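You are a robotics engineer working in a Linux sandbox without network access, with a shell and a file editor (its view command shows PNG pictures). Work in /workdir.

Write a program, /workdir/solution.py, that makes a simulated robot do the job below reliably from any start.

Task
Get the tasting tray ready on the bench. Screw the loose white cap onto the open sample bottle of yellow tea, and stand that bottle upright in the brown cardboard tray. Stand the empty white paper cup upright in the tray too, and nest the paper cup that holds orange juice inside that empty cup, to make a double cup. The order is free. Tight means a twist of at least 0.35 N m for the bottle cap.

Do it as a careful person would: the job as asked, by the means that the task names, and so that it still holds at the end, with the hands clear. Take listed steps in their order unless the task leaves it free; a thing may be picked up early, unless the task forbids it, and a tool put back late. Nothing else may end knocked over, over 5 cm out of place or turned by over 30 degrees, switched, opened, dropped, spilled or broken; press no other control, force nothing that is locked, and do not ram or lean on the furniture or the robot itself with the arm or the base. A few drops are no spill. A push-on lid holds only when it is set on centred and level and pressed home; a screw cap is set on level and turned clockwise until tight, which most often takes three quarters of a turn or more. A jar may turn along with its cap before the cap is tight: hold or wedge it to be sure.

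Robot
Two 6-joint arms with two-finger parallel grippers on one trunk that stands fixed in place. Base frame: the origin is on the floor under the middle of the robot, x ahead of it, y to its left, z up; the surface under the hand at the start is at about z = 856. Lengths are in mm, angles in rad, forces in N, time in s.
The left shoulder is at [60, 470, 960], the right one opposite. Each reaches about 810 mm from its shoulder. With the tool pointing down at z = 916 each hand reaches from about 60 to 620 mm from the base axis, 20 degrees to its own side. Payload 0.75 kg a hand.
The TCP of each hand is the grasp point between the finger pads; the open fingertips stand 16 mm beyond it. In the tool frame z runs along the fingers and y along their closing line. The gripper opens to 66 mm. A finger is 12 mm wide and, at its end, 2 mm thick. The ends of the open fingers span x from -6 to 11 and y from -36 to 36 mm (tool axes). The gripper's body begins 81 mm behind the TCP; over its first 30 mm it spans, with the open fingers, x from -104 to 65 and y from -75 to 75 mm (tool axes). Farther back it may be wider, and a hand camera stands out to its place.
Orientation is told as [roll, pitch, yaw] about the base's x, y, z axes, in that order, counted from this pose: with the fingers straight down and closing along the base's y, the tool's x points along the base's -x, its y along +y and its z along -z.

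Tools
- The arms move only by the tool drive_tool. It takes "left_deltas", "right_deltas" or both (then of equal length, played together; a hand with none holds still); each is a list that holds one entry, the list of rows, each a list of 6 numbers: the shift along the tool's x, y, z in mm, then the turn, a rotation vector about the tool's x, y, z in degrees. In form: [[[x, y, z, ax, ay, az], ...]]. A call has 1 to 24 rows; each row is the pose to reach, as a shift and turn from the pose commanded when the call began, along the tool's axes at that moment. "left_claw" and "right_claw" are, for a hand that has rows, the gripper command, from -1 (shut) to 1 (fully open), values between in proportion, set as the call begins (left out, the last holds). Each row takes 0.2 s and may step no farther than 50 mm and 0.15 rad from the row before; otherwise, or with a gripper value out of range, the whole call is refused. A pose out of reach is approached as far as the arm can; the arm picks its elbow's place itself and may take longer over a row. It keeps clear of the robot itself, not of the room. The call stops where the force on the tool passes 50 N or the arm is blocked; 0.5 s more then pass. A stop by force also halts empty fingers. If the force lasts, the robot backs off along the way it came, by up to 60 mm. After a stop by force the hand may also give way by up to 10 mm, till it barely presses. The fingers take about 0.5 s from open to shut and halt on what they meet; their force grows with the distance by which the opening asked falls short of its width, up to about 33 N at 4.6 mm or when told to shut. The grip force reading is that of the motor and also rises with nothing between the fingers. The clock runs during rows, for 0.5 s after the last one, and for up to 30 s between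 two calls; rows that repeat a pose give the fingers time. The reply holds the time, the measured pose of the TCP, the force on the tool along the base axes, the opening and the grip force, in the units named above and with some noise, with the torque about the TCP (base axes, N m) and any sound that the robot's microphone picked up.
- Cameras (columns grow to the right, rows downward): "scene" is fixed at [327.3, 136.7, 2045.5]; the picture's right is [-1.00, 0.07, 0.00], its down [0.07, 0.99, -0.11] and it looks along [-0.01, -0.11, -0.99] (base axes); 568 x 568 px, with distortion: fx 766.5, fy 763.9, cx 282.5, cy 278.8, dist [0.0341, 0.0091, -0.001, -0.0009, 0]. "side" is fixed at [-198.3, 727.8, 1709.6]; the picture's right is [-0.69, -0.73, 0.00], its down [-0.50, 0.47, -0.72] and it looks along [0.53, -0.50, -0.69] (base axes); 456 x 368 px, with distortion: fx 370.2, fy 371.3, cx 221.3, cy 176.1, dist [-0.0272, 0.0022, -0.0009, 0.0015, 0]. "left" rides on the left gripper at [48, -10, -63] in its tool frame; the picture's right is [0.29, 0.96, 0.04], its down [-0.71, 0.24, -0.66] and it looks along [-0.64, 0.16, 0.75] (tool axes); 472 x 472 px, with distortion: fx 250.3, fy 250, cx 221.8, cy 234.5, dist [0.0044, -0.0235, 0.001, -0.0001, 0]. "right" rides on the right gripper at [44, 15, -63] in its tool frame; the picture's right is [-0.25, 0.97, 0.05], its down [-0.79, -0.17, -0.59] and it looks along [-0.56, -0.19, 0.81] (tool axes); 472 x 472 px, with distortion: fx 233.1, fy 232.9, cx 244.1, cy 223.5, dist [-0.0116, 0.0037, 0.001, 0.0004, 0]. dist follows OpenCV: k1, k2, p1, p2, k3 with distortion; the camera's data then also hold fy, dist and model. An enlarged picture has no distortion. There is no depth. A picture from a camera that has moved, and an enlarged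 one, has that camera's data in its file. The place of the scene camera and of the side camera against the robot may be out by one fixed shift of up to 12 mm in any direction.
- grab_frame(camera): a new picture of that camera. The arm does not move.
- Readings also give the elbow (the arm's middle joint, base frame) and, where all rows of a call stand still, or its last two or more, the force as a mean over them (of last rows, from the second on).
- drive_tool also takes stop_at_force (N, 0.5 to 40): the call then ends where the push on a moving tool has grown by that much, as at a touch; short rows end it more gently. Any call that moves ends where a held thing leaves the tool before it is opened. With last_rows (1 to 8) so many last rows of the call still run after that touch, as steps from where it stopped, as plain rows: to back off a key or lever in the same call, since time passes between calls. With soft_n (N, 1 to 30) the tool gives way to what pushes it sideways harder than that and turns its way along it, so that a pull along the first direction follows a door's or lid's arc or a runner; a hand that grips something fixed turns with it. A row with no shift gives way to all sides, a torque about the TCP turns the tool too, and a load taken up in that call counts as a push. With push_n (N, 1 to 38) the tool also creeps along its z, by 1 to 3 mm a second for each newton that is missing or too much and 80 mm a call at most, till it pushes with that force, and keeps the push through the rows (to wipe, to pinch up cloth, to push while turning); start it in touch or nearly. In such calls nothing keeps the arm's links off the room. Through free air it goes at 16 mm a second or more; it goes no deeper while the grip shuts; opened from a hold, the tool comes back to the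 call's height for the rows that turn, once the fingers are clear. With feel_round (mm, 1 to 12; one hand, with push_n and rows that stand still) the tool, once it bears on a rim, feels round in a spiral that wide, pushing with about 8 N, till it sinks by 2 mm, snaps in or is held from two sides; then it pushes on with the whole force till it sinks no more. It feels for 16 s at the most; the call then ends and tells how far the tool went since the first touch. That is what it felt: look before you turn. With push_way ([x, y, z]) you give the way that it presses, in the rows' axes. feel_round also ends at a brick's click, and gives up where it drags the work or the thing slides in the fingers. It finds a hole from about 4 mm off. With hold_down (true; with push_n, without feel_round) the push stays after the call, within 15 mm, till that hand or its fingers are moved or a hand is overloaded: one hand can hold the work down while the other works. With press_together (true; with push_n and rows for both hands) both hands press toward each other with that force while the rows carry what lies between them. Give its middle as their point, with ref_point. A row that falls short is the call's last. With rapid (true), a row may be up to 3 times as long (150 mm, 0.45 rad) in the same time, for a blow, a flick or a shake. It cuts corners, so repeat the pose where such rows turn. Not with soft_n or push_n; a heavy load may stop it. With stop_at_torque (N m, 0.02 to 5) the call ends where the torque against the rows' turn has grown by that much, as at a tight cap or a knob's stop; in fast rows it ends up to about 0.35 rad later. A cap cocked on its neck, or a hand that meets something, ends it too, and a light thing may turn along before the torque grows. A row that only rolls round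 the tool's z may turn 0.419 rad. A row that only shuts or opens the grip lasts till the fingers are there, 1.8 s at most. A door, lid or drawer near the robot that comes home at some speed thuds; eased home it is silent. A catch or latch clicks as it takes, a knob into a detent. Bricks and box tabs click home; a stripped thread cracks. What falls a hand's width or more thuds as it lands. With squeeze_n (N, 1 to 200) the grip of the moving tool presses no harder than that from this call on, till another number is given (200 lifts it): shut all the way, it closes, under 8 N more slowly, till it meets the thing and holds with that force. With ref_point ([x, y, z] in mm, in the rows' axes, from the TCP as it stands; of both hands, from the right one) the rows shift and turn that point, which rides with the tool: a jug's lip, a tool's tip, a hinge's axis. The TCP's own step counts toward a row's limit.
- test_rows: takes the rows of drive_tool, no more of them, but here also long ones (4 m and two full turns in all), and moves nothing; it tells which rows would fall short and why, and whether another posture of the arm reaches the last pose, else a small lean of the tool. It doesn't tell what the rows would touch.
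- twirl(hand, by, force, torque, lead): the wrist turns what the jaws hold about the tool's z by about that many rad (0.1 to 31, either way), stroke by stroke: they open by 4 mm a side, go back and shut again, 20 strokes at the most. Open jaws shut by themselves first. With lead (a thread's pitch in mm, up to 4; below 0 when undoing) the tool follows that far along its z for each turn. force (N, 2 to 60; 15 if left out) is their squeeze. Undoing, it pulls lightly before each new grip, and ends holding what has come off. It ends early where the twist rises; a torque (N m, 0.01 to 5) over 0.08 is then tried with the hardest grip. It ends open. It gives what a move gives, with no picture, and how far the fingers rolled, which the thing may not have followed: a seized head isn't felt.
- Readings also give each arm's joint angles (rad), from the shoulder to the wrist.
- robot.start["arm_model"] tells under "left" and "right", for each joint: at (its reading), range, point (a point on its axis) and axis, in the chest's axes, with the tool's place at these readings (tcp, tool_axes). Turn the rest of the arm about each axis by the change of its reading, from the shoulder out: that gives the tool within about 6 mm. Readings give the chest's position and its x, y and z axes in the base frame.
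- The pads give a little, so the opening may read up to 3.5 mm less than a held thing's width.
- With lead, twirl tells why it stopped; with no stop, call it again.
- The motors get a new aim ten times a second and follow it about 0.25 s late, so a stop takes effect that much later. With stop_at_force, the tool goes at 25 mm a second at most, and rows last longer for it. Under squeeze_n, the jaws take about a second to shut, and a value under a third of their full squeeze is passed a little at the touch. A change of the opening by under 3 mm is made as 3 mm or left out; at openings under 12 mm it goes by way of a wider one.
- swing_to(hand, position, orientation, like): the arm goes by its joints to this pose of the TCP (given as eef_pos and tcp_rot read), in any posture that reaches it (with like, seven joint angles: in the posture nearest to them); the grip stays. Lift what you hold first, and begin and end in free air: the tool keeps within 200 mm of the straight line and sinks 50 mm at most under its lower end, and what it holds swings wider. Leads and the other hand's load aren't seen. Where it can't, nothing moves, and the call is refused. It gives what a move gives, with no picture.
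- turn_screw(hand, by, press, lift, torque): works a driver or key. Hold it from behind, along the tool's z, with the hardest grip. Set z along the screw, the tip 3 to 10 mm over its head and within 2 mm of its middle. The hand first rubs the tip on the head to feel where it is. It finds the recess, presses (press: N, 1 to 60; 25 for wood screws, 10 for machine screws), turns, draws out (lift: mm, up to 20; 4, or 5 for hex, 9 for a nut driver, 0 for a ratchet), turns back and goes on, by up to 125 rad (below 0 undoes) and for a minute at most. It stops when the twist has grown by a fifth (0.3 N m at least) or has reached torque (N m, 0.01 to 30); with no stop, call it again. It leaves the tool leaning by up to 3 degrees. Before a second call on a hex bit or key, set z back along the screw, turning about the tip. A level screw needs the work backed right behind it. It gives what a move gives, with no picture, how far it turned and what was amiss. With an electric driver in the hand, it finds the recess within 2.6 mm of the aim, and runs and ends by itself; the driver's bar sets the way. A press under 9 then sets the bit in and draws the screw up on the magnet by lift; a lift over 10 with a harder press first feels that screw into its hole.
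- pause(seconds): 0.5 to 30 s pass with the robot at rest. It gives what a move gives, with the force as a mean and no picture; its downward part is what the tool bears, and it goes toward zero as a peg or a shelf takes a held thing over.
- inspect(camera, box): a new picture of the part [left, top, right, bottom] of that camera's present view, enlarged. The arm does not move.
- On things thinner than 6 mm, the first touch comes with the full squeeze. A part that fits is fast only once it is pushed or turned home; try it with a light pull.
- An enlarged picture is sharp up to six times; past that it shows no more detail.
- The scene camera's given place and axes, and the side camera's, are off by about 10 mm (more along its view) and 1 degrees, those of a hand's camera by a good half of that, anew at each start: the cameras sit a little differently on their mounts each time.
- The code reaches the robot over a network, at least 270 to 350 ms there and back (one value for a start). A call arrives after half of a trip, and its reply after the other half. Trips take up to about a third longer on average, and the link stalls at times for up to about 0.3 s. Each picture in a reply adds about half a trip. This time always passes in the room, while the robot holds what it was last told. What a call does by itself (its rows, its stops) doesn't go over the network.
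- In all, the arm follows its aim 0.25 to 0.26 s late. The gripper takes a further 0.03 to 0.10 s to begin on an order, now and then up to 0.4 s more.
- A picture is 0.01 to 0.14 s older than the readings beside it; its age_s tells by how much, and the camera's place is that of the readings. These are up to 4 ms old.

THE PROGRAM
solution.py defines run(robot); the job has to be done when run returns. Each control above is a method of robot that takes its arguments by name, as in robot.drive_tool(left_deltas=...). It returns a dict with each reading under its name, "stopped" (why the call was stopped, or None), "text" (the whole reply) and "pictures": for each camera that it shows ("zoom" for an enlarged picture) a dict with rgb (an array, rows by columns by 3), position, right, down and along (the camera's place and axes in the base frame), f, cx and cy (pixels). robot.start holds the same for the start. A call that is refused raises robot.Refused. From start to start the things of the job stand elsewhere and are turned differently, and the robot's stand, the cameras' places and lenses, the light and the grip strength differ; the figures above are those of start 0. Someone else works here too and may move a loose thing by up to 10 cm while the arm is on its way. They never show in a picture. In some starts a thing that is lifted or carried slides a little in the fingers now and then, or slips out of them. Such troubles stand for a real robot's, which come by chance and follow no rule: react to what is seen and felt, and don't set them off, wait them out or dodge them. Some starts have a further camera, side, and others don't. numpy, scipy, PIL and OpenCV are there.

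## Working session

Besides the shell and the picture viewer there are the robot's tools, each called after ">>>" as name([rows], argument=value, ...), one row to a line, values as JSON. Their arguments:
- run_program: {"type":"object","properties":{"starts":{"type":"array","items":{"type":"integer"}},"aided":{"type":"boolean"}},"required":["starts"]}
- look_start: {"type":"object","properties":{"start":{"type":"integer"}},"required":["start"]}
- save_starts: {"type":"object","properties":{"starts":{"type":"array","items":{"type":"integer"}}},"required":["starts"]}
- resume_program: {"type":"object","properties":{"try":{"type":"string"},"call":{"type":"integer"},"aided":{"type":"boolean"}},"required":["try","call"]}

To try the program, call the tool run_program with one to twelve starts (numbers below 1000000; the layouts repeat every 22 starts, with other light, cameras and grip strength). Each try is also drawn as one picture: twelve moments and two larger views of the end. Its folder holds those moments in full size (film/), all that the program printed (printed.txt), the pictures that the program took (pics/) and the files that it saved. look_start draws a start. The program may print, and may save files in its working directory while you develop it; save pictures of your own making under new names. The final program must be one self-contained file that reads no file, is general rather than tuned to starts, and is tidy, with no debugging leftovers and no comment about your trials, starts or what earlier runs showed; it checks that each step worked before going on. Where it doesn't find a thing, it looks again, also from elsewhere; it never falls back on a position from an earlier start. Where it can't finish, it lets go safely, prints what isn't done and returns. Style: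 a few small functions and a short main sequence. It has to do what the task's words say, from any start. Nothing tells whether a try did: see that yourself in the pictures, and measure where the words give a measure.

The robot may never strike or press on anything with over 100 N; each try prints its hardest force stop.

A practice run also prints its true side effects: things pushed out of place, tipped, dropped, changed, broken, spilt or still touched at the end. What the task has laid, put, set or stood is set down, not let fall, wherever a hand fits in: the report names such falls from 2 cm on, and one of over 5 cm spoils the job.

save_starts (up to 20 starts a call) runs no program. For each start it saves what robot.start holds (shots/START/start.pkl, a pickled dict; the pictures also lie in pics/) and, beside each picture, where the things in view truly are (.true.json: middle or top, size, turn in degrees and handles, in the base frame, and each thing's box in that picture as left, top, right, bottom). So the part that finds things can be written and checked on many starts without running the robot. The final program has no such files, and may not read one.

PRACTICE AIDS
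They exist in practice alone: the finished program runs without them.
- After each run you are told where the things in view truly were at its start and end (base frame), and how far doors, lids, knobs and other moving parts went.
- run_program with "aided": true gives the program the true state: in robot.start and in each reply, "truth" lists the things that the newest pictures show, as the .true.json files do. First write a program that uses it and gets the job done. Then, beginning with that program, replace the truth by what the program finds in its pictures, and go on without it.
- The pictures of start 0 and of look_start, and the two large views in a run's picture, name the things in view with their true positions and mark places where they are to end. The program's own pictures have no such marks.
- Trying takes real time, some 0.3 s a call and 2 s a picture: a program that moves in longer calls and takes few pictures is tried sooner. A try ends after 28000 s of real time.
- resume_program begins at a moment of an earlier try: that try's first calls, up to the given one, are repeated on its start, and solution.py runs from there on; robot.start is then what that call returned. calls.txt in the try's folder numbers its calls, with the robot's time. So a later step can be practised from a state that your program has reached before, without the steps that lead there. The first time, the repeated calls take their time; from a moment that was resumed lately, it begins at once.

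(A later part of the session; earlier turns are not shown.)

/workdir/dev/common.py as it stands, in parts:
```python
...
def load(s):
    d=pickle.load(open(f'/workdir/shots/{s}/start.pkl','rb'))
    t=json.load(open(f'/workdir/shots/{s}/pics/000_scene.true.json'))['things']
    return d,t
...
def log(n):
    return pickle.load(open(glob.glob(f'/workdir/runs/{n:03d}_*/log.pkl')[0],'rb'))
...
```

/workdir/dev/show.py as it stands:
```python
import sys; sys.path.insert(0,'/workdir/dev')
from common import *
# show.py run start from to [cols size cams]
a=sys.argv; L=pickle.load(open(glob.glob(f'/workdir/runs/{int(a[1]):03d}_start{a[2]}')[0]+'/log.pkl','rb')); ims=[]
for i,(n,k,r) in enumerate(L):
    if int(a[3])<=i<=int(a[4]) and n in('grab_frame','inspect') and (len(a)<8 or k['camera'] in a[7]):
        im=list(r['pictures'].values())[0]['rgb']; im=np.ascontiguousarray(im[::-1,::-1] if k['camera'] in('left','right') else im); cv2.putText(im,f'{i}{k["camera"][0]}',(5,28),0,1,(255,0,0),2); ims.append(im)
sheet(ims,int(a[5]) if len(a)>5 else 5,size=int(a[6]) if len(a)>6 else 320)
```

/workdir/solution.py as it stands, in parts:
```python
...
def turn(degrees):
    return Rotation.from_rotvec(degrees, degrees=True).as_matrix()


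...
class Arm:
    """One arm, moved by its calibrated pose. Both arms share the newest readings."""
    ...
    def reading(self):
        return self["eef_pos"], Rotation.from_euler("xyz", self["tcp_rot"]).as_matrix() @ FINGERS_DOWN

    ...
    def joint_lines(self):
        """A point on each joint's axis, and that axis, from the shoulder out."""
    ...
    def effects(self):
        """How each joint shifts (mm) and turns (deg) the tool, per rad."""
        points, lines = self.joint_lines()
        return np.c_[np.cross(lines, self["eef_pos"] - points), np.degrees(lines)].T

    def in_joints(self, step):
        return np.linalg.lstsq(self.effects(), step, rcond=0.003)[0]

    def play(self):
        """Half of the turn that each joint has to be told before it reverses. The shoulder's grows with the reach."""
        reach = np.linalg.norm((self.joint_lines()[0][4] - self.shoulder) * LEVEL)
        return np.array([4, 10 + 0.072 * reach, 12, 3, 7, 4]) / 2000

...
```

```bash
cd /workdir; ls runs | tail -20; cat dev/cups.py; cat dev/tr.sh; cat dev/e17.py
```

```text
038_start66
038_start68
038_start69
038_start72
038_start73
038_start74
038_start76
038_start79
038_start81
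038_start82
038_start85
038_start87
039_start68
039_start79
039_start80
039_start82
039_start83
039_start84
039_start85
039_start87
import sys,pickle,glob
import numpy as np
# cups.py run start from to : cup states per picture
a=sys.argv; L=pickle.load(open(glob.glob(f'/workdir/runs/{int(a[1]):03d}_start{a[2]}')[0]+'/log.pkl','rb')); t=0; last=None
for i,(n,k,r) in enumerate(L):
    t=r.get('time',t)
    if not int(a[3])<=i<=int(a[4]): continue
    if 'right_claw' in k: print(i,t,'claw',k['right_claw'],'w',r['right_grip_width'], [l for l in r['text'].split('\n') if 'sound' in l])
    c=sorted([x for x in r.get('truth') or [] if x['name']=='paper tasting cup'],key=lambda x:x['centre'][2])
    if n=='grab_frame' and c:
        s=' | '.join(f"{int(x['centre'][0])},{int(x['centre'][1])} f{int(x['foot_top_z'][0])} y{int(x['yaw'])} t{x['tilt']} s{[int(v) for v in x['size']]}" for x in c)
        if s!=last: print('  ',i,s)
        last=s
# tr.sh run start from to
awk -v a=$3 -v b=${4:-9999} '/^[0-9]/{n=$1} n>=a&&n<=b' /workdir/runs/$(printf %03d $1)_start$2/trace.txt | sed 's/drive_tool //; s/  */ /g; s/\[ /[/g; s/ \]/]/g; s/grab_frame camera=/pic /; s/, / /g'
def cups(robot):
    T=[r for n,k,r in robot.log if n=='grab_frame'][-1]['truth']; return sorted([x for x in T if x['name']=='paper tasting cup'],key=lambda x:x['centre'][2])
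def run(robot):
    readings, bench = dict(robot.start), Bench()
    left,right=arms=[Arm(robot, side, readings) for side in ("left", "right")]
    for _ in range(3):
        if tried(look_around,bench,arms,0) and tried(double_cups,bench,left,right): break
        clear_hands(bench,arms)
    def report():
        P=[r for n,k,r in robot.log if n=='grab_frame'][-2:]
        a,b=[sorted([x for x in r['truth'] if x['name']=='paper tasting cup'],key=lambda x:x['centre'][2]) for r in P]
        d=np.linalg.norm(np.subtract(b[0]['centre'],a[0]['centre'])[:2]); y=abs((b[0]['yaw']-a[0]['yaw']+180)%360-180)
        print(f"{a[-1]['centre'][2]-b[-1]['centre'][2]:+.0f}t{a[-1]['tilt']}"+('' if d<3 and y<6 else f"[{d:.0f},{y:.0f}]")+('S' if a[0]['centre'][2]>b[0]['centre'][2]+1.5 else ''),end=' ')
        require(b[-1]['tilt']<10,'TIP'); return b
    try:
      b=report(); off=bench.feet[DOUBLE]-np.r_[b[0]['centre'][:2],0]; R=right.pose()[1]
      for dz in [2]*6+[6]*5:
        bench.feet[DOUBLE]=off+np.r_[b[0]['centre'][:2],0]; foot=locate(bench,right,DOUBLE)
        right.approach(grip_place(JUICE,foot+(NESTED+3)*UP,R),R,(22,8))
        right.grip(JUICE); right.lift(28); right.load=JUICE
        lower(right,foot+(NESTED+3+dz)*UP,R,(6,)); right.look(); b=report()
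    except Unfinished as e: print(e)
```

```bash
cd /workdir && python dev/sum.py 39 87 | head -60; ls runs/039_start87; grep -n "pause" runs/039_start87/trace.txt | cut -c1-100
```

```text
039_start87 |0 look_around |33 pick empty cup v0.07@36 **36 the empty cup is not where it was expected** |40 look_around |73 pick empty cup |93 lower |100 pick juice cup v0.51@103 |118 lower cup^9@131 cup^9@131 TRAY[454, 89, 884]-1.0@131 cup^9@134 cup^9@134 v0.27@134 **134 the double cup is not where it was expected** |138 look_around cup^82@140 cup^83@140 TRAY[452, 89, 884]-1.0@140 **171 the empty cup was not found** |177 look_around |210 pick bottle |232 lower |239 pick cap |257 steady bottle |271 seat_cap |286 screw_down stop24 t0.19 t0.09 t0.08 t0.36 t0.83 |303 leave_bottle |308 pick capped bottle |325 lower |336 look_around **369 the tray was not found** |369 look_around **402 the tray was not found** |402 look_around
bench.pkl
calls.txt
err.npy
film
film.png
log.pkl
pics
printed.txt
solution.py
trace.txt
245:130 227.6 pause seconds=10
```

```bash
cd /workdir && sh dev/tr.sh 39 87 100 138 | cut -c1-230; python dev/cups.py 39 87 90 145; python dev/show.py 39 87 112 136
```

```text
100 pic right
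 T cup [400 65 894] yaw -151.0 tilt 0 foot 861.0
 # find empty cup [396.8 68.1 927.] vote 0.68 views 1
 # moved [0.2 1.8 0.]
 # plan juice cup [(np.float64(1.2) 45)]
 # == pick juice cup
 # == travel
101 176.9 right 8x[100.6 -153.4 -57.9 20.8 -10.5 23.3] -> [470.8 -105.4 974.6] F[13.1 16.3 -0.7] Tz-0.25 w65.8 g0.1
 # move err [2.6 0.7 6.3] q [-0.6 0.4 0.9]
102 178.3 right 2x[23.1 -1. 17.2 0.2 4.2 -1.4] -> [466.5 -107.2 966.7] F[-3.9 -3.4 3.3] Tz0.02 w65.8 g0.0
 # move err [-2.1 -1.1 -1.9] q [-0.5 0.4 0.8]
103 pic right
 # find juice cup [466.8 -111. 922.5] vote 0.51 views 1
 # moved [0.5 -1.5 0.]
104 180.2 right 2x[1.3 -1.2 4.3 -0. -0.9 0.] -> [470.1 -106.3 964.4] F[1.7 3.4 7.4] Tz-0.21 w65.8 g0.0
 # move err [1.2 1.4 1.4] q [-0.6 0.4 0.8]
 # nudge err [1.2 1.4 0.] q [-0.6 0.4 0.8]
105 181.6 right 3x[13.7 -1.2 10.8 0.1 0.4 -0.1] -> [469.9 -108.4 946.8] F[1.3 3.7 7.0] Tz-0.25 w65.8 g0.0
 # move err [1.3 -0.7 0.] q [-0.7 0.4 0.9]
 # nudge err [1.3 -0.7 0.] q [-0.7 0.4 0.9]
106 183.0 right 3x[11.1 3. 8.8 -0.4 0.3 -0.1] -> [469.7 -108.5 933.7] F[1.4 2.0 6.7] Tz-0.27 w65.8 g0.1
 # move err [1.4 -0.8 1.2] q [-0.7 0.3 0.9]
 # nudge err [1.4 -0.8 0.] q [-0.7 0.3 0.9]
107 184.6 right 4x[7.2 1.1 5.8 -0.4 0.1 0.1] -> [467.9 -107.3 924.2] F[1.8 2.9 5.6] Tz-0.23 w65.8 g0.1
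 # move err [-0.3 0.4 -0.2] q [-0.7 0.3 1.]
 # nudge err [-0.3 0.4 -0.2] q [-0.7 0.3 1.]
108 pic right
109 188.0 squeeze_n=5.5 right 4x[0. 0. 0. 0. 0. 0.] right_claw=-1.0 -> [468.3 -107.2 923.2] F[3.2 2.6 4.8] Tz-0.08 w49.5 g3.8
110 pic right
 T cup [471 -111 891] yaw -98.0 tilt 0 foot 857.0
 # offset [-0.5 -0.3 -1.1]
111 190.1 right 4x[-40.2 2. -35.3 -0.5 -2.3 0.5] -> [466.3 -107.7 947.4] F[0.2 -2.4 -11.0] Tz0.17 w49.5 g4.0
 # move err [-2.8 -0.5 -6.4] q [-0.6 0.4 0.8]
112 pic right
 T cup [468 -111 914] yaw -98.0 tilt 0 foot 881.0
 # == travel
113 192.0 right 3x[-14.1 0.6 -14.2 0. 0. 0.] -> [466.4 -107.1 967.3] F[-0.2 -1.2 -10.9] Tz0.21 w49.5 g3.7
 # move err [-0.2 0.6 -0.4] q [-0.5 0.4 0.7]
114 195.2 right 9x[-38.9 115.2 -8.6 -21.9 1.6 -22.5] -> [432.8 1.3 1028.3] F[-13.7 -16.6 -6.2] Tz-0.1 w49.8 g3.2
 # move err [-3.9 -0.2 1.4] q [0.2 0.6 -0.3]
115 pic right
 T cup [432 -1 993] yaw -65.0 tilt 3 foot 957.0
116 196.8 right 2x[3.6 -3.6 4.5 1.2 -0.3 1.1] -> [436.3 2.0 1027.3] F[-0.8 -1.1 4.2] Tz0.05 w49.9 g3.3
 # move err [-0.3 0.6 0.3] q [0.2 0.6 -0.3]
117 pic right
 T cup [437 0 992] yaw -66.0 tilt 4 foot 956.0
 # find empty cup [395.5 67.8 927.] vote 0.77 views 1
 # moved [-1.2 -0.2 0.]
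118 199.8 right 8x[-29.4 65.8 26.6 0.2 -0.4 -0.2] -> [402.5 69.4 1026.2] F[-12.6 -21.8 -6.5] Tz0.03 w49.9 g3.2
 # move err [2.4 -1.3 -0.3] q [-0. 0.7 0.]
 # == lower
119 201.2 right 2x[9.7 3.1 7.4 -0.9 0.2 -0.2] -> [400.4 72.2 1020.8] F[2.9 3.3 7.2] Tz0.02 w49.9 g3.7
 # move err [0.2 1.6 2.3] q [0. 0.6 -0.]
120 202.5 right 2x[-3.1 -3.4 -3.1 0.2 0.3 0.2] -> [399.1 70.3 1018.7] F[-10.8 -16.0 -3.9] Tz0.0 w49.8 g3.7
 # nudge err [-1.1 -0.4 -2.1] q [0. 0.6 -0.]
121 204.1 right 3x[13.6 -0.9 12.6 0.1 -0. 0.2] -> [400.8 71.7 1006.7] F[1.5 3.6 7.1] Tz-0.03 w49.9 g4.3
 # move err [0.5 1.2 2.2] q [0. 0.6 -0.]
 # nudge err [0.5 1.2 0.] q [0. 0.6 -0.]
122 206.1 right 6x[23. -0.3 19.7 -0.2 0.3 0.1] -> [400.4 70.9 976.6] F[1.4 4.9 6.1] Tz0.04 w49.8 g3.2
 # move err [-0.2 0.6 0.1] q [0. 0.5 -0.]
 # nudge err [-0.2 0.6 0.] q [0. 0.5 -0.]
123 207.5 right 3x[10.6 1.5 9.4 0.3 -0.2 0.] -> [401.1 69.5 962.9] F[3.1 4.8 6.5] Tz0.07 w51.0 g8.2
 # move err [0.5 -0.7 0.4] q [0. 0.5 0.]
 # nudge err [0.5 -0.7 0.] q [0. 0.5 0.]
124 209.4 right 3x[4.5 1. 4.6 -0.3 0.2 -0.1] -> [401.2 70.8 959.4] F[2.7 3.3 8.8] Tz0.08 w51.5 g6.8
 # move err [0.5 0.7 2.9] q [0. 0.4 -0.]
125 210.6 right 2x[2.1 -0. 1.9 0. -0.6 0.] -> [401.0 71.1 957.6] F[3.7 4.2 7.1] Tz0.03 w51.7 g8.0
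126 212.5 right 2x[2.8 -0.6 0.1 0. 0.7 0.] -> [400.2 69.9 954.4] F[3.5 3.2 6.7] Tz0.02 w53.6 g7.7
127 214.2 right 2x[-7.2 0.1 -2.9 -0. -0.2 -0.] -> [400.0 69.6 954.2] F[-11.5 -18.7 -1.5] Tz0.0 w54.3 g7.5
128 215.5 right 2x[-1.7 0. -1.5 -0. 0.5 -0.] -> [399.5 69.2 954.5] F[-11.0 -19.2 -1.7] Tz-0.01 w54.5 g7.8
129 216.8 right 2x[-3.8 -0.4 -0.3 0. -0.9 0.] -> [400.5 70.0 956.1] F[-10.2 -17.0 -0.4] Tz0.0 w54.0 g5.9
 # nudge err [-0.1 -0.2 -0.3] q [0. 0.5 -0.]
130 227.6 pause seconds=10
131 pic right
 T cup [405 77 897] yaw -42.0 tilt 9 foot 858.0
 T cup [404 73 920] yaw -63.0 tilt 9 foot 880.0
 T tray [454 89 884] yaw -1.0 tilt 0 foot 857.0
132 229.3 right 1x[0. 0. 0. 0. 0. 0.] right_claw=1.0 -> [401.1 71.0 957.3] F[-7.1 -10.9 0.8] Tz0.04 w66.0 g0.1
133 231.5 right 7x[-57.5 1. -57. -0. -2.5 -0.] -> [401.1 72.0 1009.3] F[-1.2 -1.4 -9.8] Tz0.01 w66.0 g0.1
 # move err [0.9 1.4 -0.8] q [0. 0.6 -0.]
134 pic right
 T cup [401 78 897] yaw -81.0 tilt 9 foot 858.0
 T cup [400 74 921] yaw -103.0 tilt 9 foot 884.0
 # find double cup [402.8 80.3 952.] vote 0.27 views 1
 # TROUBLE the double cup is not where it was expected
 # == clear_hands
135 233.1 left 1x[0. 0. 0. 0. 0. 0.] left_claw=1.0 -> [261.9 376.6 1117.8] F[5.5 -1.3 6.3] Tz0.01 w66.0 g0.1
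136 234.1 right 1x[0. 0. 0. 0. 0. 0.] right_claw=1.0 -> [401.2 72.1 1009.8] F[-1.7 -1.5 -10.3] Tz0.0 w66.0 g0.1
 # == travel
137 238.8 right 19x[235.8 -130.9 -365.6 13.7 44. 29.8] -> [284.2 -361.5 1093.2] F[11.8 6.8 7.0] Tz0.0 w66.0 g0.0
 # move err [-1.4 -6.4 2.5] q [0. 1.6 -0.]
138 240.0 right 2x[-9.4 5.7 6.4 1.3 2.4 -0.9] -> [285.3 -356.5 1089.6] F[-8.6 -6.1 -11.4] Tz0.02 w66.0 g0.0
 # move err [-0.1 -1.6 -0.8] q [0. 1.6 -0.]
 # == look_around
   92 469,-111 f857 y-98 t0 s[59, 58, 66] | 399,63 f944 y-151 t4 s[59, 58, 66]
   97 469,-111 f857 y-98 t0 s[59, 58, 66] | 399,63 f863 y-151 t4 s[59, 58, 66]
98 171.6 claw 1.0 w 65.8 []
   100 469,-111 f857 y-98 t0 s[59, 58, 66] | 400,65 f861 y-151 t0 s[59, 58, 66]
109 188.0 claw -1.0 w 49.5 []
   110 471,-111 f857 y-98 t0 s[59, 58, 66] | 400,65 f861 y-151 t0 s[59, 58, 66]
   112 400,65 f861 y-151 t0 s[59, 58, 66] | 468,-111 f881 y-98 t0 s[59, 58, 66]
   115 400,65 f861 y-151 t0 s[59, 58, 66] | 432,-1 f957 y-65 t3 s[59, 58, 66]
   117 400,65 f861 y-151 t0 s[59, 58, 66] | 437,0 f956 y-66 t4 s[59, 58, 66]
   131 405,77 f858 y-42 t9 s[59, 58, 66] | 404,73 f880 y-63 t9 s[59, 58, 66]
132 229.3 claw 1.0 w 66.0 []
   134 401,78 f858 y-81 t9 s[59, 58, 66] | 400,74 f884 y-103 t9 s[59, 58, 66]
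136 234.1 claw 1.0 w 66.0 []
   140 394,79 f842 y-86 t82 s[59, 58, 66] | 419,80 f854 y-89 t83 s[59, 58, 66]
```

View /workdir/dev/v.png

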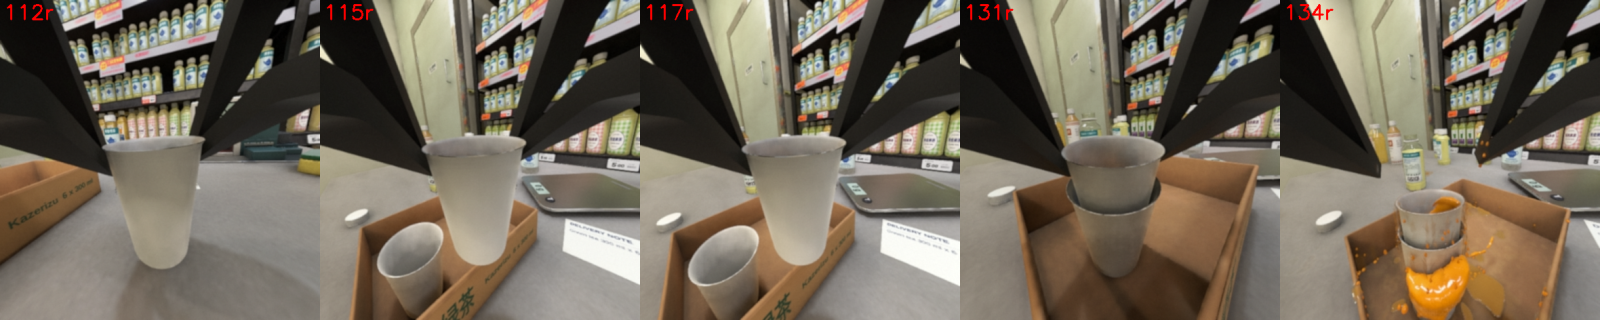

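```bash
cd /workdir/dev && python t28.py 39; cat > t30.py <<'E'
import sys,pickle,glob
import numpy as np
# grip signal in the last lowering of the juice cup
for d in sorted(glob.glob(f'/workdir/runs/{int(sys.argv[1]):03d}_start*')):
    L=pickle.load(open(d+'/log.pkl','rb'))
    for i,(n,k,r) in enumerate(L):
        if n=='pause':
            s=' '.join(f"{x['right_eef_pos'][2]-r['right_eef_pos'][2]:.0f}:{x['right_grip_width']}/{x['right_grip_force']}" for m,_,x in L[i-8:i+1] if 'right_eef_pos' in x and x['right_eef_pos'][2]-r['right_eef_pos'][2]<55)
            P=[x for m,_,x in L[i:i+6] if m=='grab_frame'][:2]
            Q=[x for m,_,x in L[:i] if m=='grab_frame'][-1:]
            out=[]
            for x in Q+P:
                c=sorted([y for y in x['truth'] if y['name']=='paper tasting cup'],key=lambda y:y['centre'][2])
                out.append(' '.join(f"f{y['foot_top_z'][0]:.0f}y{y['yaw']:.0f}t{y['tilt']}" for y in c))
            print(d[-8:],s,'\n     ',' | '.join(out))
E
python t30.py 39
```

```text
68 emp o+0.6 f+3 t2 | jui o+0.8 f+3 t1 | bot o+1.2 f+1 t0 | cap o+1.3 f+0 t0
79 emp o+0.6 f+1 t0 | jui o+2.6 f+0 t0 | bot o+1.2 f+3 t0 | cap o+1.2 f+1 t1
80 emp o+2.4 f+2 t1 | jui o+1.1 f+8 t2 | bot o+1.5 f+0 t1 | cap o+0.4 f+0 t1
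82 emp o+0.5 f+0 t0 | jui o+0.1 f+1 t0 | bot o-0.5 f+1 t0 | cap o+0.1 f+2 t0
83 emp o+2.4 f+1 t0 | jui o+1.4 f+1 t1 | bot o+0.1 f+1 t0 | cap o+1.2 f+3 t0
84 emp o+0.9 f+0 t0 | jui o+1.1 f+2 t1 | bot o+1.0 f+1 t0 | cap o+0.5 f+2 t0
85 emp o-0.4 f+1 t0 | jui o-2.1 f+0 t0 | cap o-10.1 f+0 t1 | bot o+1.3 f+0 t1 | cap o+0.5 f+1 t1
87 emp o-0.4 f+5 t4 | jui o+1.1 f-1 t9 y40 | bot o+1.3 f+1 t1 | cap o+1.1 f+1 t1
_start68 48:49.9/3.5 47:49.9/3.4 22:49.9/3.5 4:49.9/3.0 0:49.9/3.7 0:49.9/3.1 
      f873y103t0 f970y-66t2 | f872y105t1 f900y-66t1 | f873y105t0 f898y-66t0
_start79 54:48.2/3.9 21:48.2/3.5 7:48.2/4.1 0:48.2/3.8 0:48.2/3.9 
      f868y161t0 f966y-129t0 | f868y161t0 f893y-130t0 | f868y160t0 f893y-128t0
_start80 20:46.4/2.9 20:46.4/3.7 3:46.4/3.3 3:46.4/2.9 -13:48.8/6.3 -10:47.6/2.6 0:45.6/3.5 0:45.6/3.9 0:45.6/3.2 
      f869y-22t0 f965y-105t0 | f869y-26t0 f900y-107t2 | f869y-28t0 f893y-108t0
_start82 49:47.2/3.2 21:47.2/3.3 20:47.5/2.7 8:47.5/4.2 1:47.5/2.7 0:47.5/2.7 
      f871y-160t0 f965y-6t0 | f870y-161t0 f895y-6t0 | f871y-162t0 f895y-5t0
_start83 52:45.8/3.1 22:45.8/3.3 19:45.8/3.5 9:45.8/3.6 0:45.8/3.4 0:45.8/3.6 
      f872y27t0 f968y-109t1 | f872y26t0 f897y-109t1 | f872y25t0 f896y-106t0
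_start84 45:50.5/3.6 19:50.5/4.0 6:50.5/4.2 1:50.5/3.5 -1:50.5/3.9 -3:50.5/3.6 -2:50.5/3.9 0:50.5/3.4 0:50.5/3.5 
      f863y-25t0 f962y130t1 | f863y-24t0 f890y130t1 | f863y-25t0 f888y130t1
_start85 53:43.6/3.7 52:43.6/4.1 23:43.6/3.7 8:43.6/3.7 1:43.6/3.6 0:43.6/3.6 
      f873y-124t0 f970y66t1 | f872y-125t0 f898y66t0 | f873y-125t0 f897y63t0
_start87 19:49.8/3.2 6:51.0/8.2 2:51.5/6.8 0:51.7/8.0 -3:53.6/7.7 -3:54.3/7.5 -3:54.5/7.8 -1:54.0/5.9 0:53.4/4.0 
      f861y-151t0 f956y-66t4 | f858y-42t9 f880y-63t9 | f858y-81t9 f884y-103t9
```

```bash
cd /workdir && n=$(grep pause runs/039_start80/trace.txt | cut -d' ' -f1); sh dev/tr.sh 39 80 $((n-14)) $((n+2)) | cut -c1-200; python - <<'E'
import pickle,numpy as np
np.set_printoptions(suppress=True,precision=3,linewidth=200)
L=pickle.load(open('/workdir/runs/039_start80/log.pkl','rb'))
n=[i for i,x in enumerate(L) if x[0]=='pause'][0]
for i in range(n-13,n+1):
    if 'right_joint angles' in L[i][2]: print(i,np.array(L[i][2]['right_joint angles']))
E
```

```text
73 121.3 right 2x[-1. -3.1 -0.3 -0. -0.2 1.3] -> [457.1 -204.9 1030.7] F[-11.1 -6.1 -3.3] Tz0.04 w46.4 g3.3
 # move err [-1.3 0.5 -0.5] q [-0. 1.3 -0.2]
74 pic right
 T cup [455 -206 998] yaw -105.0 tilt 0 foot 965.0
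 # find empty cup [445.9 -127.6 934.5] vote 0.85 views 1
 # moved [0.2 -0.5 0.]
75 124.2 right 8x[-40.3 63.9 6.3 -0.1 0.4 -0.2] -> [446.6 -132.5 1031.5] F[-15.8 -15.3 -9.6] Tz0.02 w46.4 g4.2
 # move err [0.9 -2.2 -0.4] q [-0.1 1.4 -0.]
 # == lower
76 125.4 right 2x[0.4 1.6 -11.3 0. -3.1 0.5] -> [446.6 -130.3 1029.6] F[18.1 15.8 6.5] Tz-0.01 w46.4 g4.1
 # move err [1. -0.1 5.8] q [-0.1 1.3 0.]
 # nudge err [1. -0.1 0.] q [-0.1 1.3 0.]
77 127.0 right 4x[9. 3.7 41. -0.4 3.1 -0.8] -> [446.8 -127.8 1006.9] F[4.0 2.8 7.0] Tz-0.06 w46.4 g3.4
 # move err [1.3 2.3 -2.9] q [-0.1 1.3 0.]
78 128.2 right 2x[0.3 -3.1 -3.9 0.1 0.5 0.3] -> [444.4 -130.3 1004.8] F[-15.0 -13.3 -7.1] Tz0.01 w46.4 g3.7
 # nudge err [-1.2 -0.2 -2.1] q [-0.1 1.3 -0.]
79 129.8 right 4x[6.5 0.2 26. 0.3 -1. 0.4] -> [447.6 -129.5 983.1] F[3.3 3.7 6.0] Tz-0.02 w46.4 g2.9
 # move err [2.3 0.3 1.3] q [-0.1 1.2 0.]
80 131.1 right 2x[-0.9 3.3 -3.9 -0. 0.2 -0.2] -> [446.0 -128.9 983.1] F[-0.2 -0.4 1.2] Tz0.0 w46.4 g3.7
 # nudge err [0.6 0.9 -0.] q [-0.1 1.2 0.]
81 132.4 right 3x[7.4 -0.7 17.9 -0.4 0.1 -0.6] -> [443.7 -130.1 966.1] F[4.3 5.3 5.0] Tz-0.02 w46.4 g3.3
 # move err [-1.5 -0.4 -1.7] q [-0.1 1.1 -0.]
82 133.7 right 2x[-1. -1. 0.3 -0. -0.3 0.] -> [444.0 -130.3 966.1] F[1.0 2.6 4.7] Tz-0.01 w46.4 g2.9
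 # nudge err [-1.2 -0.6 -0.] q [-0.1 1.1 -0.]
83 135.4 right 2x[4.5 0.3 23.1 0.2 2. 0.1] -> [447.8 -129.9 949.9] F[-9.7 -8.3 5.2] Tz-0.02 w48.8 g6.3
 # move err [2.7 -0.4 -12.] q [-0.1 1.1 0.]
84 137.2 right 5x[-3.7 0.9 -15.4 0. 1.2 0.] -> [444.7 -132.3 952.9] F[-14.6 -13.7 -4.6] Tz0.06 w47.6 g2.6
85 138.8 right 4x[-3.6 1.3 -8.6 0. 0. 0.2] -> [445.5 -130.3 963.2] F[-15.1 -15.5 -6.1] Tz0.07 w45.6 g3.5
86 140.0 right 2x[2.4 0.3 4.6 0. 0.2 0.2] -> [445.5 -128.4 962.7] F[-3.3 -3.4 1.3] Tz0.02 w45.6 g3.9
 # nudge err [0.1 1.5 0.7] q [-0.1 1.2 0.]
87 150.8 pause seconds=10
88 pic right
 T cup [442 -132 902] yaw -26.0 tilt 0 foot 869.0
 T cup [442 -130 934] yaw -107.0 tilt 2 foot 900.0
89 152.5 right 1x[0. 0. 0. 0. 0. 0.] right_claw=1.0 -> [445.5 -128.5 962.7] F[2.2 1.0 3.7] Tz0.02 w65.6 g0.1
75 [ 0.738  0.374  0.     1.171 -0.056  1.354 -0.01 ]
76 [ 0.742  0.36   0.     1.206 -0.058  1.307  0.007]
77 [ 0.744  0.377  0.     1.25  -0.054  1.257  0.003]
78 [ 0.744  0.38   0.     1.25  -0.054  1.274 -0.003]
79 [ 0.742  0.382  0.     1.323 -0.059  1.178  0.009]
80 [ 0.745  0.382  0.     1.323 -0.061  1.182  0.016]
81 [ 0.744  0.382  0.     1.379 -0.054  1.124 -0.002]
82 [ 0.744  0.382  0.     1.379 -0.054  1.122 -0.002]
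83 [ 0.74   0.412  0.     1.386 -0.059  1.098  0.007]
84 [ 0.742  0.424  0.     1.349 -0.059  1.168  0.003]
85 [ 0.744  0.426  0.     1.312 -0.058  1.204  0.003]
86 [ 0.747  0.428  0.     1.312 -0.061  1.197  0.019]
87 [ 0.747  0.428  0.     1.312 -0.061  1.197  0.019]
```

```bash
cd /workdir && cat dev/rp.py | head -40; cat > dev/t31.py <<'E'
import sys,pickle,glob
import numpy as np
sys.path.insert(0,'/workdir')
import solution as S
from scipy.spatial.transform import Rotation
np.set_printoptions(suppress=True,precision=1,linewidth=220)
a=sys.argv
L=pickle.load(open(f'/workdir/runs/{int(a[1]):03d}_start{a[2]}/log.pkl','rb'))
class R: start=L[0][2]
rd=dict(L[0][2]); side=a[5] if len(a)>5 else 'right'; arm=S.Arm(R,side,rd)
p,Rm=arm.reading()
for i,(n,k,r) in enumerate(L):
    if side+'_eef_pos' not in r: continue
    q0=arm['joint angles'][S.JOINTS]
    rd.update(r)
    if side+'_deltas' in k:
        d=np.array(k[side+'_deltas'][0][-1]); p=p+Rm@d[:3]; Rm=Rm@S.turn(d[3:])
    if n=='swing_to' and k['hand']==side: p=np.array(k['position']); Rm=Rotation.from_euler('xyz',k['orientation']).as_matrix()@S.FINGERS_DOWN
    if int(a[3])<=i<=int(a[4]):
        pts,ln=arm.joint_lines(); F=arm['force']; M=arm['wrist_torque']
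        tau=np.cross(ln,arm['eef_pos']-pts)@F/1000+ln@M
        h,now=arm.reading(); st=np.r_[p-h,Rotation.from_matrix(Rm@now.T).as_rotvec(degrees=True)]
        print(i,'dq',(arm['joint angles'][S.JOINTS]-q0)*1000,'tau',np.round(tau,2).tolist(),'lag',arm.in_joints(st)*1000,'play',arm.play()[1]*1000//1)
E
python dev/t31.py 39 80 50 90
```

```text
import sys,time; sys.path.insert(0,'/workdir/dev')
from common import *
np.set_printoptions(suppress=True,precision=1,linewidth=200)
def note(*a): pass
for _f in sorted(glob.glob('/workdir/src/[a-y]_*.py')): exec(compile(open(_f).read(),_f,'exec'))
class Fake:
    def __init__(s,L): s.start=L[0][2]
def truth(run):
    st=int(run.rstrip('/').split('start')[1])%22; T={}
    for s in (st,st+22):
        for f in glob.glob(f'/workdir/shots/{s}/pics/*scene.true.json'): T={**things(json.load(open(f))),**T}
    if 'cap' not in T: T['cap']=dict(centre=[269,252,871],foot_top_z=[862,879])
    return T
def replay(run,fresh=False):
    L=pickle.load(open(run+'/log.pkl','rb')); rd=dict(L[0][2]); arms=[Arm(Fake(L),s,rd) for s in('left','right')]; V=[]
    for i,(n,k,r) in enumerate(L):
        if 'left_eef_pos' in r: rd.update(r)
        if n in('grab_frame','inspect') and k['camera'] in('left','right'):
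            v=View(arms[k['camera']=='right'],list(r['pictures'].values())[0]); v.n=i; v.rd=dict(rd); v.truth=r.get('truth'); V.append(v)
    n=2*len(SURVEY)
    if fresh or not os.path.exists(run+'/err.npy'):
        t=time.time(); k=calibrate(arms,V[:n]); print(run,'matches',k,'%.1fs'%(time.time()-t)); np.save(run+'/err.npy',[a.errors for a in arms])
    for a,e in zip(arms,np.load(run+'/err.npy')): a.errors=e
    for v in V: v.correct(v.arm.errors)
    return L,arms,V
def runs(*ns): return [f for n in ns for f in sorted(glob.glob(f'/workdir/runs/{n:03d}_*'),key=lambda s:int(s.split('start')[1]))]
51 dq [  -2.   22.  141.    2. -164.    9.] tau [0.69, -3.26, -3.41, 0.14, -1.0, -0.07] lag [-2.3  9.3  2.6  6.  -2.3  1. ] play 21.0
52 dq [  0.  16.  20.   4. -26. -10.] tau [0.43, -2.67, -2.69, 0.2, -0.71, 0.03] lag [-3.9  3.1 10.8 10.  -9.  -6.8] play 21.0
53 dq [ -2.   9.  36.  10. -49.  -9.] tau [0.25, -3.14, -3.12, 0.03, -0.87, -0.05] lag [-2.9  3.   9.4  5.3 -4.6 -6. ] play 21.0
54 dq [  0.   7.   7.  -5. -12.  -7.] tau [-0.03, -2.6, -2.95, 0.09, -0.9, 0.06] lag [-1.2  0.4 13.7  4.1 -6.6 -2. ] play 21.0
56 dq [ 0.  0.  2.  3.  0. -2.] tau [0.38, -3.03, -3.31, 0.06, -1.04, -0.01] lag [-1.5  0.2 11.7  0.1 -7.6  0.9] play 21.0
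57 dq [   4.  -44. -154.  -12.  192.   21.] tau [-0.05, 4.17, 3.09, -0.09, 0.38, -0.04] lag [ -0.8 -33.3  -4.7   5.1  -2.   -4.3] play 21.0
59 dq [-356. -257.  428.  -47. -173.  297.] tau [0.47, -0.41, -5.23, 0.16, -3.11, 0.02] lag [ -2.6 -28.7  13.2  -4.7  -8.7   4.8] play 18.0
60 dq [  9. -15.  28. -28. -21.  12.] tau [-0.36, -0.45, -5.44, -0.21, -3.25, 0.01] lag [  4.2 -27.3  10.4  -4.9  -5.    7.2] play 18.0
62 dq [  3.  14.   5.  -3. -10.   7.] tau [-0.32, -2.92, -3.41, -0.14, -0.85, 0.05] lag [ 2.5  2.5 14.7 -2.7 -7.9  4.1] play 18.0
63 dq [  0.   5.  42.   0. -55.   0.] tau [0.47, -2.89, -3.18, -0.0, -0.7, -0.02] lag [-3.3  4.4 13.3 -0.6 -9.8  1.2] play 18.0
64 dq [ -2.  19.  28.   0. -47.   0.] tau [0.3, -3.03, -3.58, -0.0, -0.91, -0.01] lag [-2.7  3.6 11.3 -0.  -6.4 -3.4] play 18.0
65 dq [ -1.  11.  10.  10. -21. -16.] tau [0.36, -2.65, -2.88, -0.06, -0.64, -0.06] lag [-0.4  2.8 14.8 -9.6 -9.8  9.8] play 18.0
67 dq [ 0.  0.  6. -9. -5.  9.] tau [0.27, -1.98, -2.26, -0.05, -0.48, -0.03] lag [-1.3  2.1  9.7  0.8 -4.2 -0.6] play 18.0
69 dq [  0. -39. -53.   9.  93. -12.] tau [0.36, 3.91, 3.44, 0.12, 0.47, -0.05] lag [ -0.8 -27.9  -8.9  -2.    3.7   2.2] play 18.0
71 dq [ 221.  112. -396.   32.  289. -156.] tau [-0.58, 2.02, 6.37, -0.1, 3.76, 0.02] lag [ 0.7  1.3 -3.2  2.6 -4.1 -3. ] play 20.0
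73 dq [ 0.  0.  0.  0. -3. 13.] tau [0.56, 1.08, 4.17, 0.11, 3.0, -0.08] lag [-7.1  4.  -8.9  6.4 -1.1 -1.6] play 20.0
75 dq [ 143.  140. -213.  -39.   85.  145.] tau [-0.56, 2.98, 7.05, 0.05, 4.35, 0.01] lag [-0.2 -0.5 -2.3  5.4 -5.6  3.5] play 21.0
76 dq [  4. -14.  35.  -2. -47.  17.] tau [-0.05, -1.28, -6.47, -0.06, -4.56, 0.02] lag [  0.4 -38.1  18.2   6.5 -15.   -0.5] play 21.0
77 dq [  2.  17.  44.   4. -50.  -4.] tau [-0.35, -3.0, -3.08, -0.23, -0.9, 0.03] lag [ 0.2  1.2 14.8  6.6 -9.4 -5. ] play 21.0
78 dq [ 0.  3.  0.  0. 17. -6.] tau [-0.01, 2.38, 6.34, 0.09, 3.86, -0.0] lag [-5.4 -0.9  0.2  7.5 -5.6 -0.1] play 21.0
79 dq [ -2.   2.  73.  -5. -96.  12.] tau [0.29, -2.58, -2.84, 0.12, -0.86, 0.02] lag [ -3.6  -5.1  23.1   5.4 -18.4   2.5] play 21.0
80 dq [ 3.  0.  0. -2.  4.  7.] tau [-0.09, -0.83, -0.52, 0.09, -0.18, 0.04] lag [-0.  -4.4  9.   6.6 -4.4 -2.1] play 21.0
81 dq [ -1.   0.  56.   7. -58. -18.] tau [0.55, -2.17, -3.06, 0.0, -1.21, -0.03] lag [-5.1 -2.1 12.4  8.4 -8.9 -3.5] play 21.0
82 dq [ 0.  0.  0.  0. -2.  0.] tau [0.65, -2.09, -1.94, 0.08, -0.42, -0.03] lag [ -5.8  -1.8  12.8   6.4 -14.6  -3.2] play 21.0
83 dq [ -4.  30.   7.  -5. -24.   9.] tau [0.06, -2.88, 1.23, -0.08, 1.9, 0.0] lag [-3.  14.4  7.8  7.2 -1.6 -4.7] play 21.0
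84 dq [  2.  12. -37.   0.  70.  -4.] tau [-0.28, 2.14, 6.31, 0.01, 3.75, -0.04] lag [  0.1   3.3 -14.1   5.8   7.3  -1.3] play 21.0
85 dq [  2.   2. -37.   1.  36.   0.] tau [-0.78, 2.71, 7.0, -0.24, 4.12, -0.06] lag [ 2.2  2.7 -8.6  4.3  1.   5.2] play 22.0
86 dq [ 3.  2.  0. -3. -7. 16.] tau [-0.16, -0.93, 0.48, 0.03, 0.63, 0.01] lag [-1.4  2.3  6.1  7.  -3.6 -5. ] play 22.0
87 dq [0. 0. 0. 0. 0. 0.] tau [-0.55, -0.23, 1.08, -0.07, 0.78, -0.01] lag [-1.6  2.5  5.6  7.1 -3.5 -5.1] play 22.0
89 dq [ 0.  0.  0. -2.  0.  0.] tau [-0.35, -1.67, -1.58, -0.1, -0.37, -0.01] lag [-1.3  2.5  5.7  7.  -3.5 -4.8] play 22.0
90 dq [ -3. -56. -92.  11.  89. -28.] tau [0.37, 4.32, 3.36, 0.14, 0.56, 0.02] lag [ -5.3 -36.   -3.2   7.9  -1.1  -3.7] play 21.0
```

```bash
cd /workdir && cat > dev/t32.py <<'E'
import sys,pickle,glob,os
import numpy as np
sys.path.insert(0,'/workdir')
import solution as S
from scipy.spatial.transform import Rotation
np.set_printoptions(suppress=True,precision=1,linewidth=220)
def collect():
    D=[]
    for d in sorted(glob.glob('/workdir/runs/03[89]_start*')):
        L=pickle.load(open(d+'/log.pkl','rb'))
        class R: start=L[0][2]
        for side in('left','right'):
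            rd=dict(L[0][2]); arm=S.Arm(R,side,rd); seq=[]; p,Rm=arm.reading()
            for i,(n,k,r) in enumerate(L):
                if side+'_eef_pos' not in r: continue
                q0=arm['joint angles'][S.JOINTS]; h0,R0=arm.reading(); E0=arm.effects(); pl0=arm.play()
                rd.update(r); h,now=arm.reading()
                if n=='swing_to' and k['hand']==side: p=np.array(k['position']); Rm=Rotation.from_euler('xyz',k['orientation']).as_matrix()@S.FINGERS_DOWN
                if side+'_deltas' in k:
                    dl=np.array(k[side+'_deltas'][0][-1]); p=p+Rm@dl[:3]; Rm=Rm@S.turn(dl[3:])
                    told=arm.in_joints((dl.reshape(2,3)@R0.T).ravel())
                    slip=arm.in_joints(np.r_[h0+R0@dl[:3]-h,Rotation.from_matrix(R0@S.turn(dl[3:])@now.T).as_rotvec(degrees=True)])
                    lag=arm.in_joints(np.r_[p-h,Rotation.from_matrix(Rm@now.T).as_rotvec(degrees=True)])
                    seq.append(dict(run=d[-11:],side=side,i=i,told=told,slip=slip,lag=lag,turned=arm['joint angles'][S.JOINTS]-q0,play=arm.play(),E=arm.effects(),E0=E0,size=np.linalg.norm(dl[:3])+3*np.linalg.norm(dl[3:]),
                        odd=bool(r.get('stopped')) or 'push_n' in k,claw=side+'_claw' in k,both='left_deltas' in k and 'right_deltas' in k,w=r[side+'_grip_width'],q=arm['joint angles'][S.JOINTS],h0=h0,R0=R0,h=h,now=now,dl=dl))
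            D.append(seq)
    return D
if __name__=='__main__':
    pickle.dump(collect(),open('/workdir/dev/play.pkl','wb'))
E
time python dev/t32.py; cat > dev/t33.py <<'E'
import pickle,numpy as np
np.set_printoptions(suppress=True,precision=1,linewidth=220)
D=pickle.load(open('/workdir/dev/play.pkl','rb'))
def old(p,c): return np.where(np.abs(c['turned'])>0.0025,np.sign(c['told']),np.clip(p+c['told']/c['play'],-1,1))
def slip(p,c): return np.clip(p+c['slip']/c['play'],-1,1)
def snap(th,mv):
    def f(p,c):
        p=np.clip(p+c['slip']/c['play'],-1,1); s=np.sign(c['told'])
        return np.where((np.abs(c['turned'])>mv)&(p*s>th),s,p)
    return f
def snap2(th,mv):
    def f(p,c):
        p=np.clip(p+c['slip']/c['play'],-1,1); s=np.sign(c['told'])
        return np.where((c['turned']*s>mv)&(p*s>th),s,p)
    return f
def simple(mv):
    def f(p,c):
        s=np.sign(c['told'])
        return np.where(c['turned']*s>mv,s,np.clip(p+(c['told']-c['turned'])/c['play'],-1,1))
    return f
for name,rule in dict(old=old,slip=slip,s0=snap(0,.0025),s3=snap(.3,.0025),s35=snap(.3,.006),t=snap2(-2,.0025),t0=snap2(0,.0025),t6=snap2(-2,.006),t06=snap2(0,.006),sim=simple(.0025),sim6=simple(.006)).items():
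    E=[];W=[]
    for seq in D:
        p=np.zeros(6)
        for c in seq:
            if c['size']<70 and not c['odd'] and not c['claw'] and not c['both']:
                x=p*c['play']+c['slip']+c['turned']; pred=x-np.clip(x,-c['play'],c['play'])
                E.append(c['E'][:3]@(c['turned']-pred)); W.append(c)
            if not c['both']: p=rule(p,c)
    E=np.array(E); z=np.abs(E[:,2]); xy=np.hypot(E[:,0],E[:,1])
    print(name,len(E),'z',np.percentile(z,[50,90,97,99,99.7]),(z>6).sum(),'xy',np.percentile(xy,[50,90,97,99]))
E
python dev/t33.py
```

```text
old 1880 z [ 0.9  4.   7.  11.2 17.4] 94 xy [0.8 1.9 2.8 3.5]
slip 1880 z [ 1.7  5.6  8.7 11.2 17.6] 155 xy [1.1 2.7 3.9 4.9]
s0 1880 z [ 1.   4.5  7.3 11.7 18.8] 109 xy [1.  2.5 3.7 5. ]
s3 1880 z [ 1.1  4.8  7.5 11.8 18.8] 120 xy [1.  2.6 3.8 4.9]
s35 1880 z [ 1.1  4.8  7.5 11.6 18.3] 116 xy [1.  2.6 3.8 4.9]
t 1880 z [ 0.9  3.5  6.1  8.4 17.3] 61 xy [0.8 1.8 2.5 3.2]
t0 1880 z [ 1.   4.3  7.3 11.7 18.8] 104 xy [1.  2.5 3.7 5. ]
t6 1880 z [ 0.8  3.4  6.   8.5 16.9] 57 xy [0.9 1.9 2.5 3.2]
t06 1880 z [ 1.   4.4  7.1 11.6 18.4] 101 xy [1.  2.5 3.7 5. ]
sim 1880 z [ 0.9  3.8  6.6  9.9 17.3] 77 xy [0.8 1.9 2.6 3.2]
sim6 1880 z [ 0.9  3.8  6.6 10.4 16.6] 76 xy [0.9 2.  2.7 3.3]
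real	0m7.969s
user	0m6.941s
sys	0m0.922s
```

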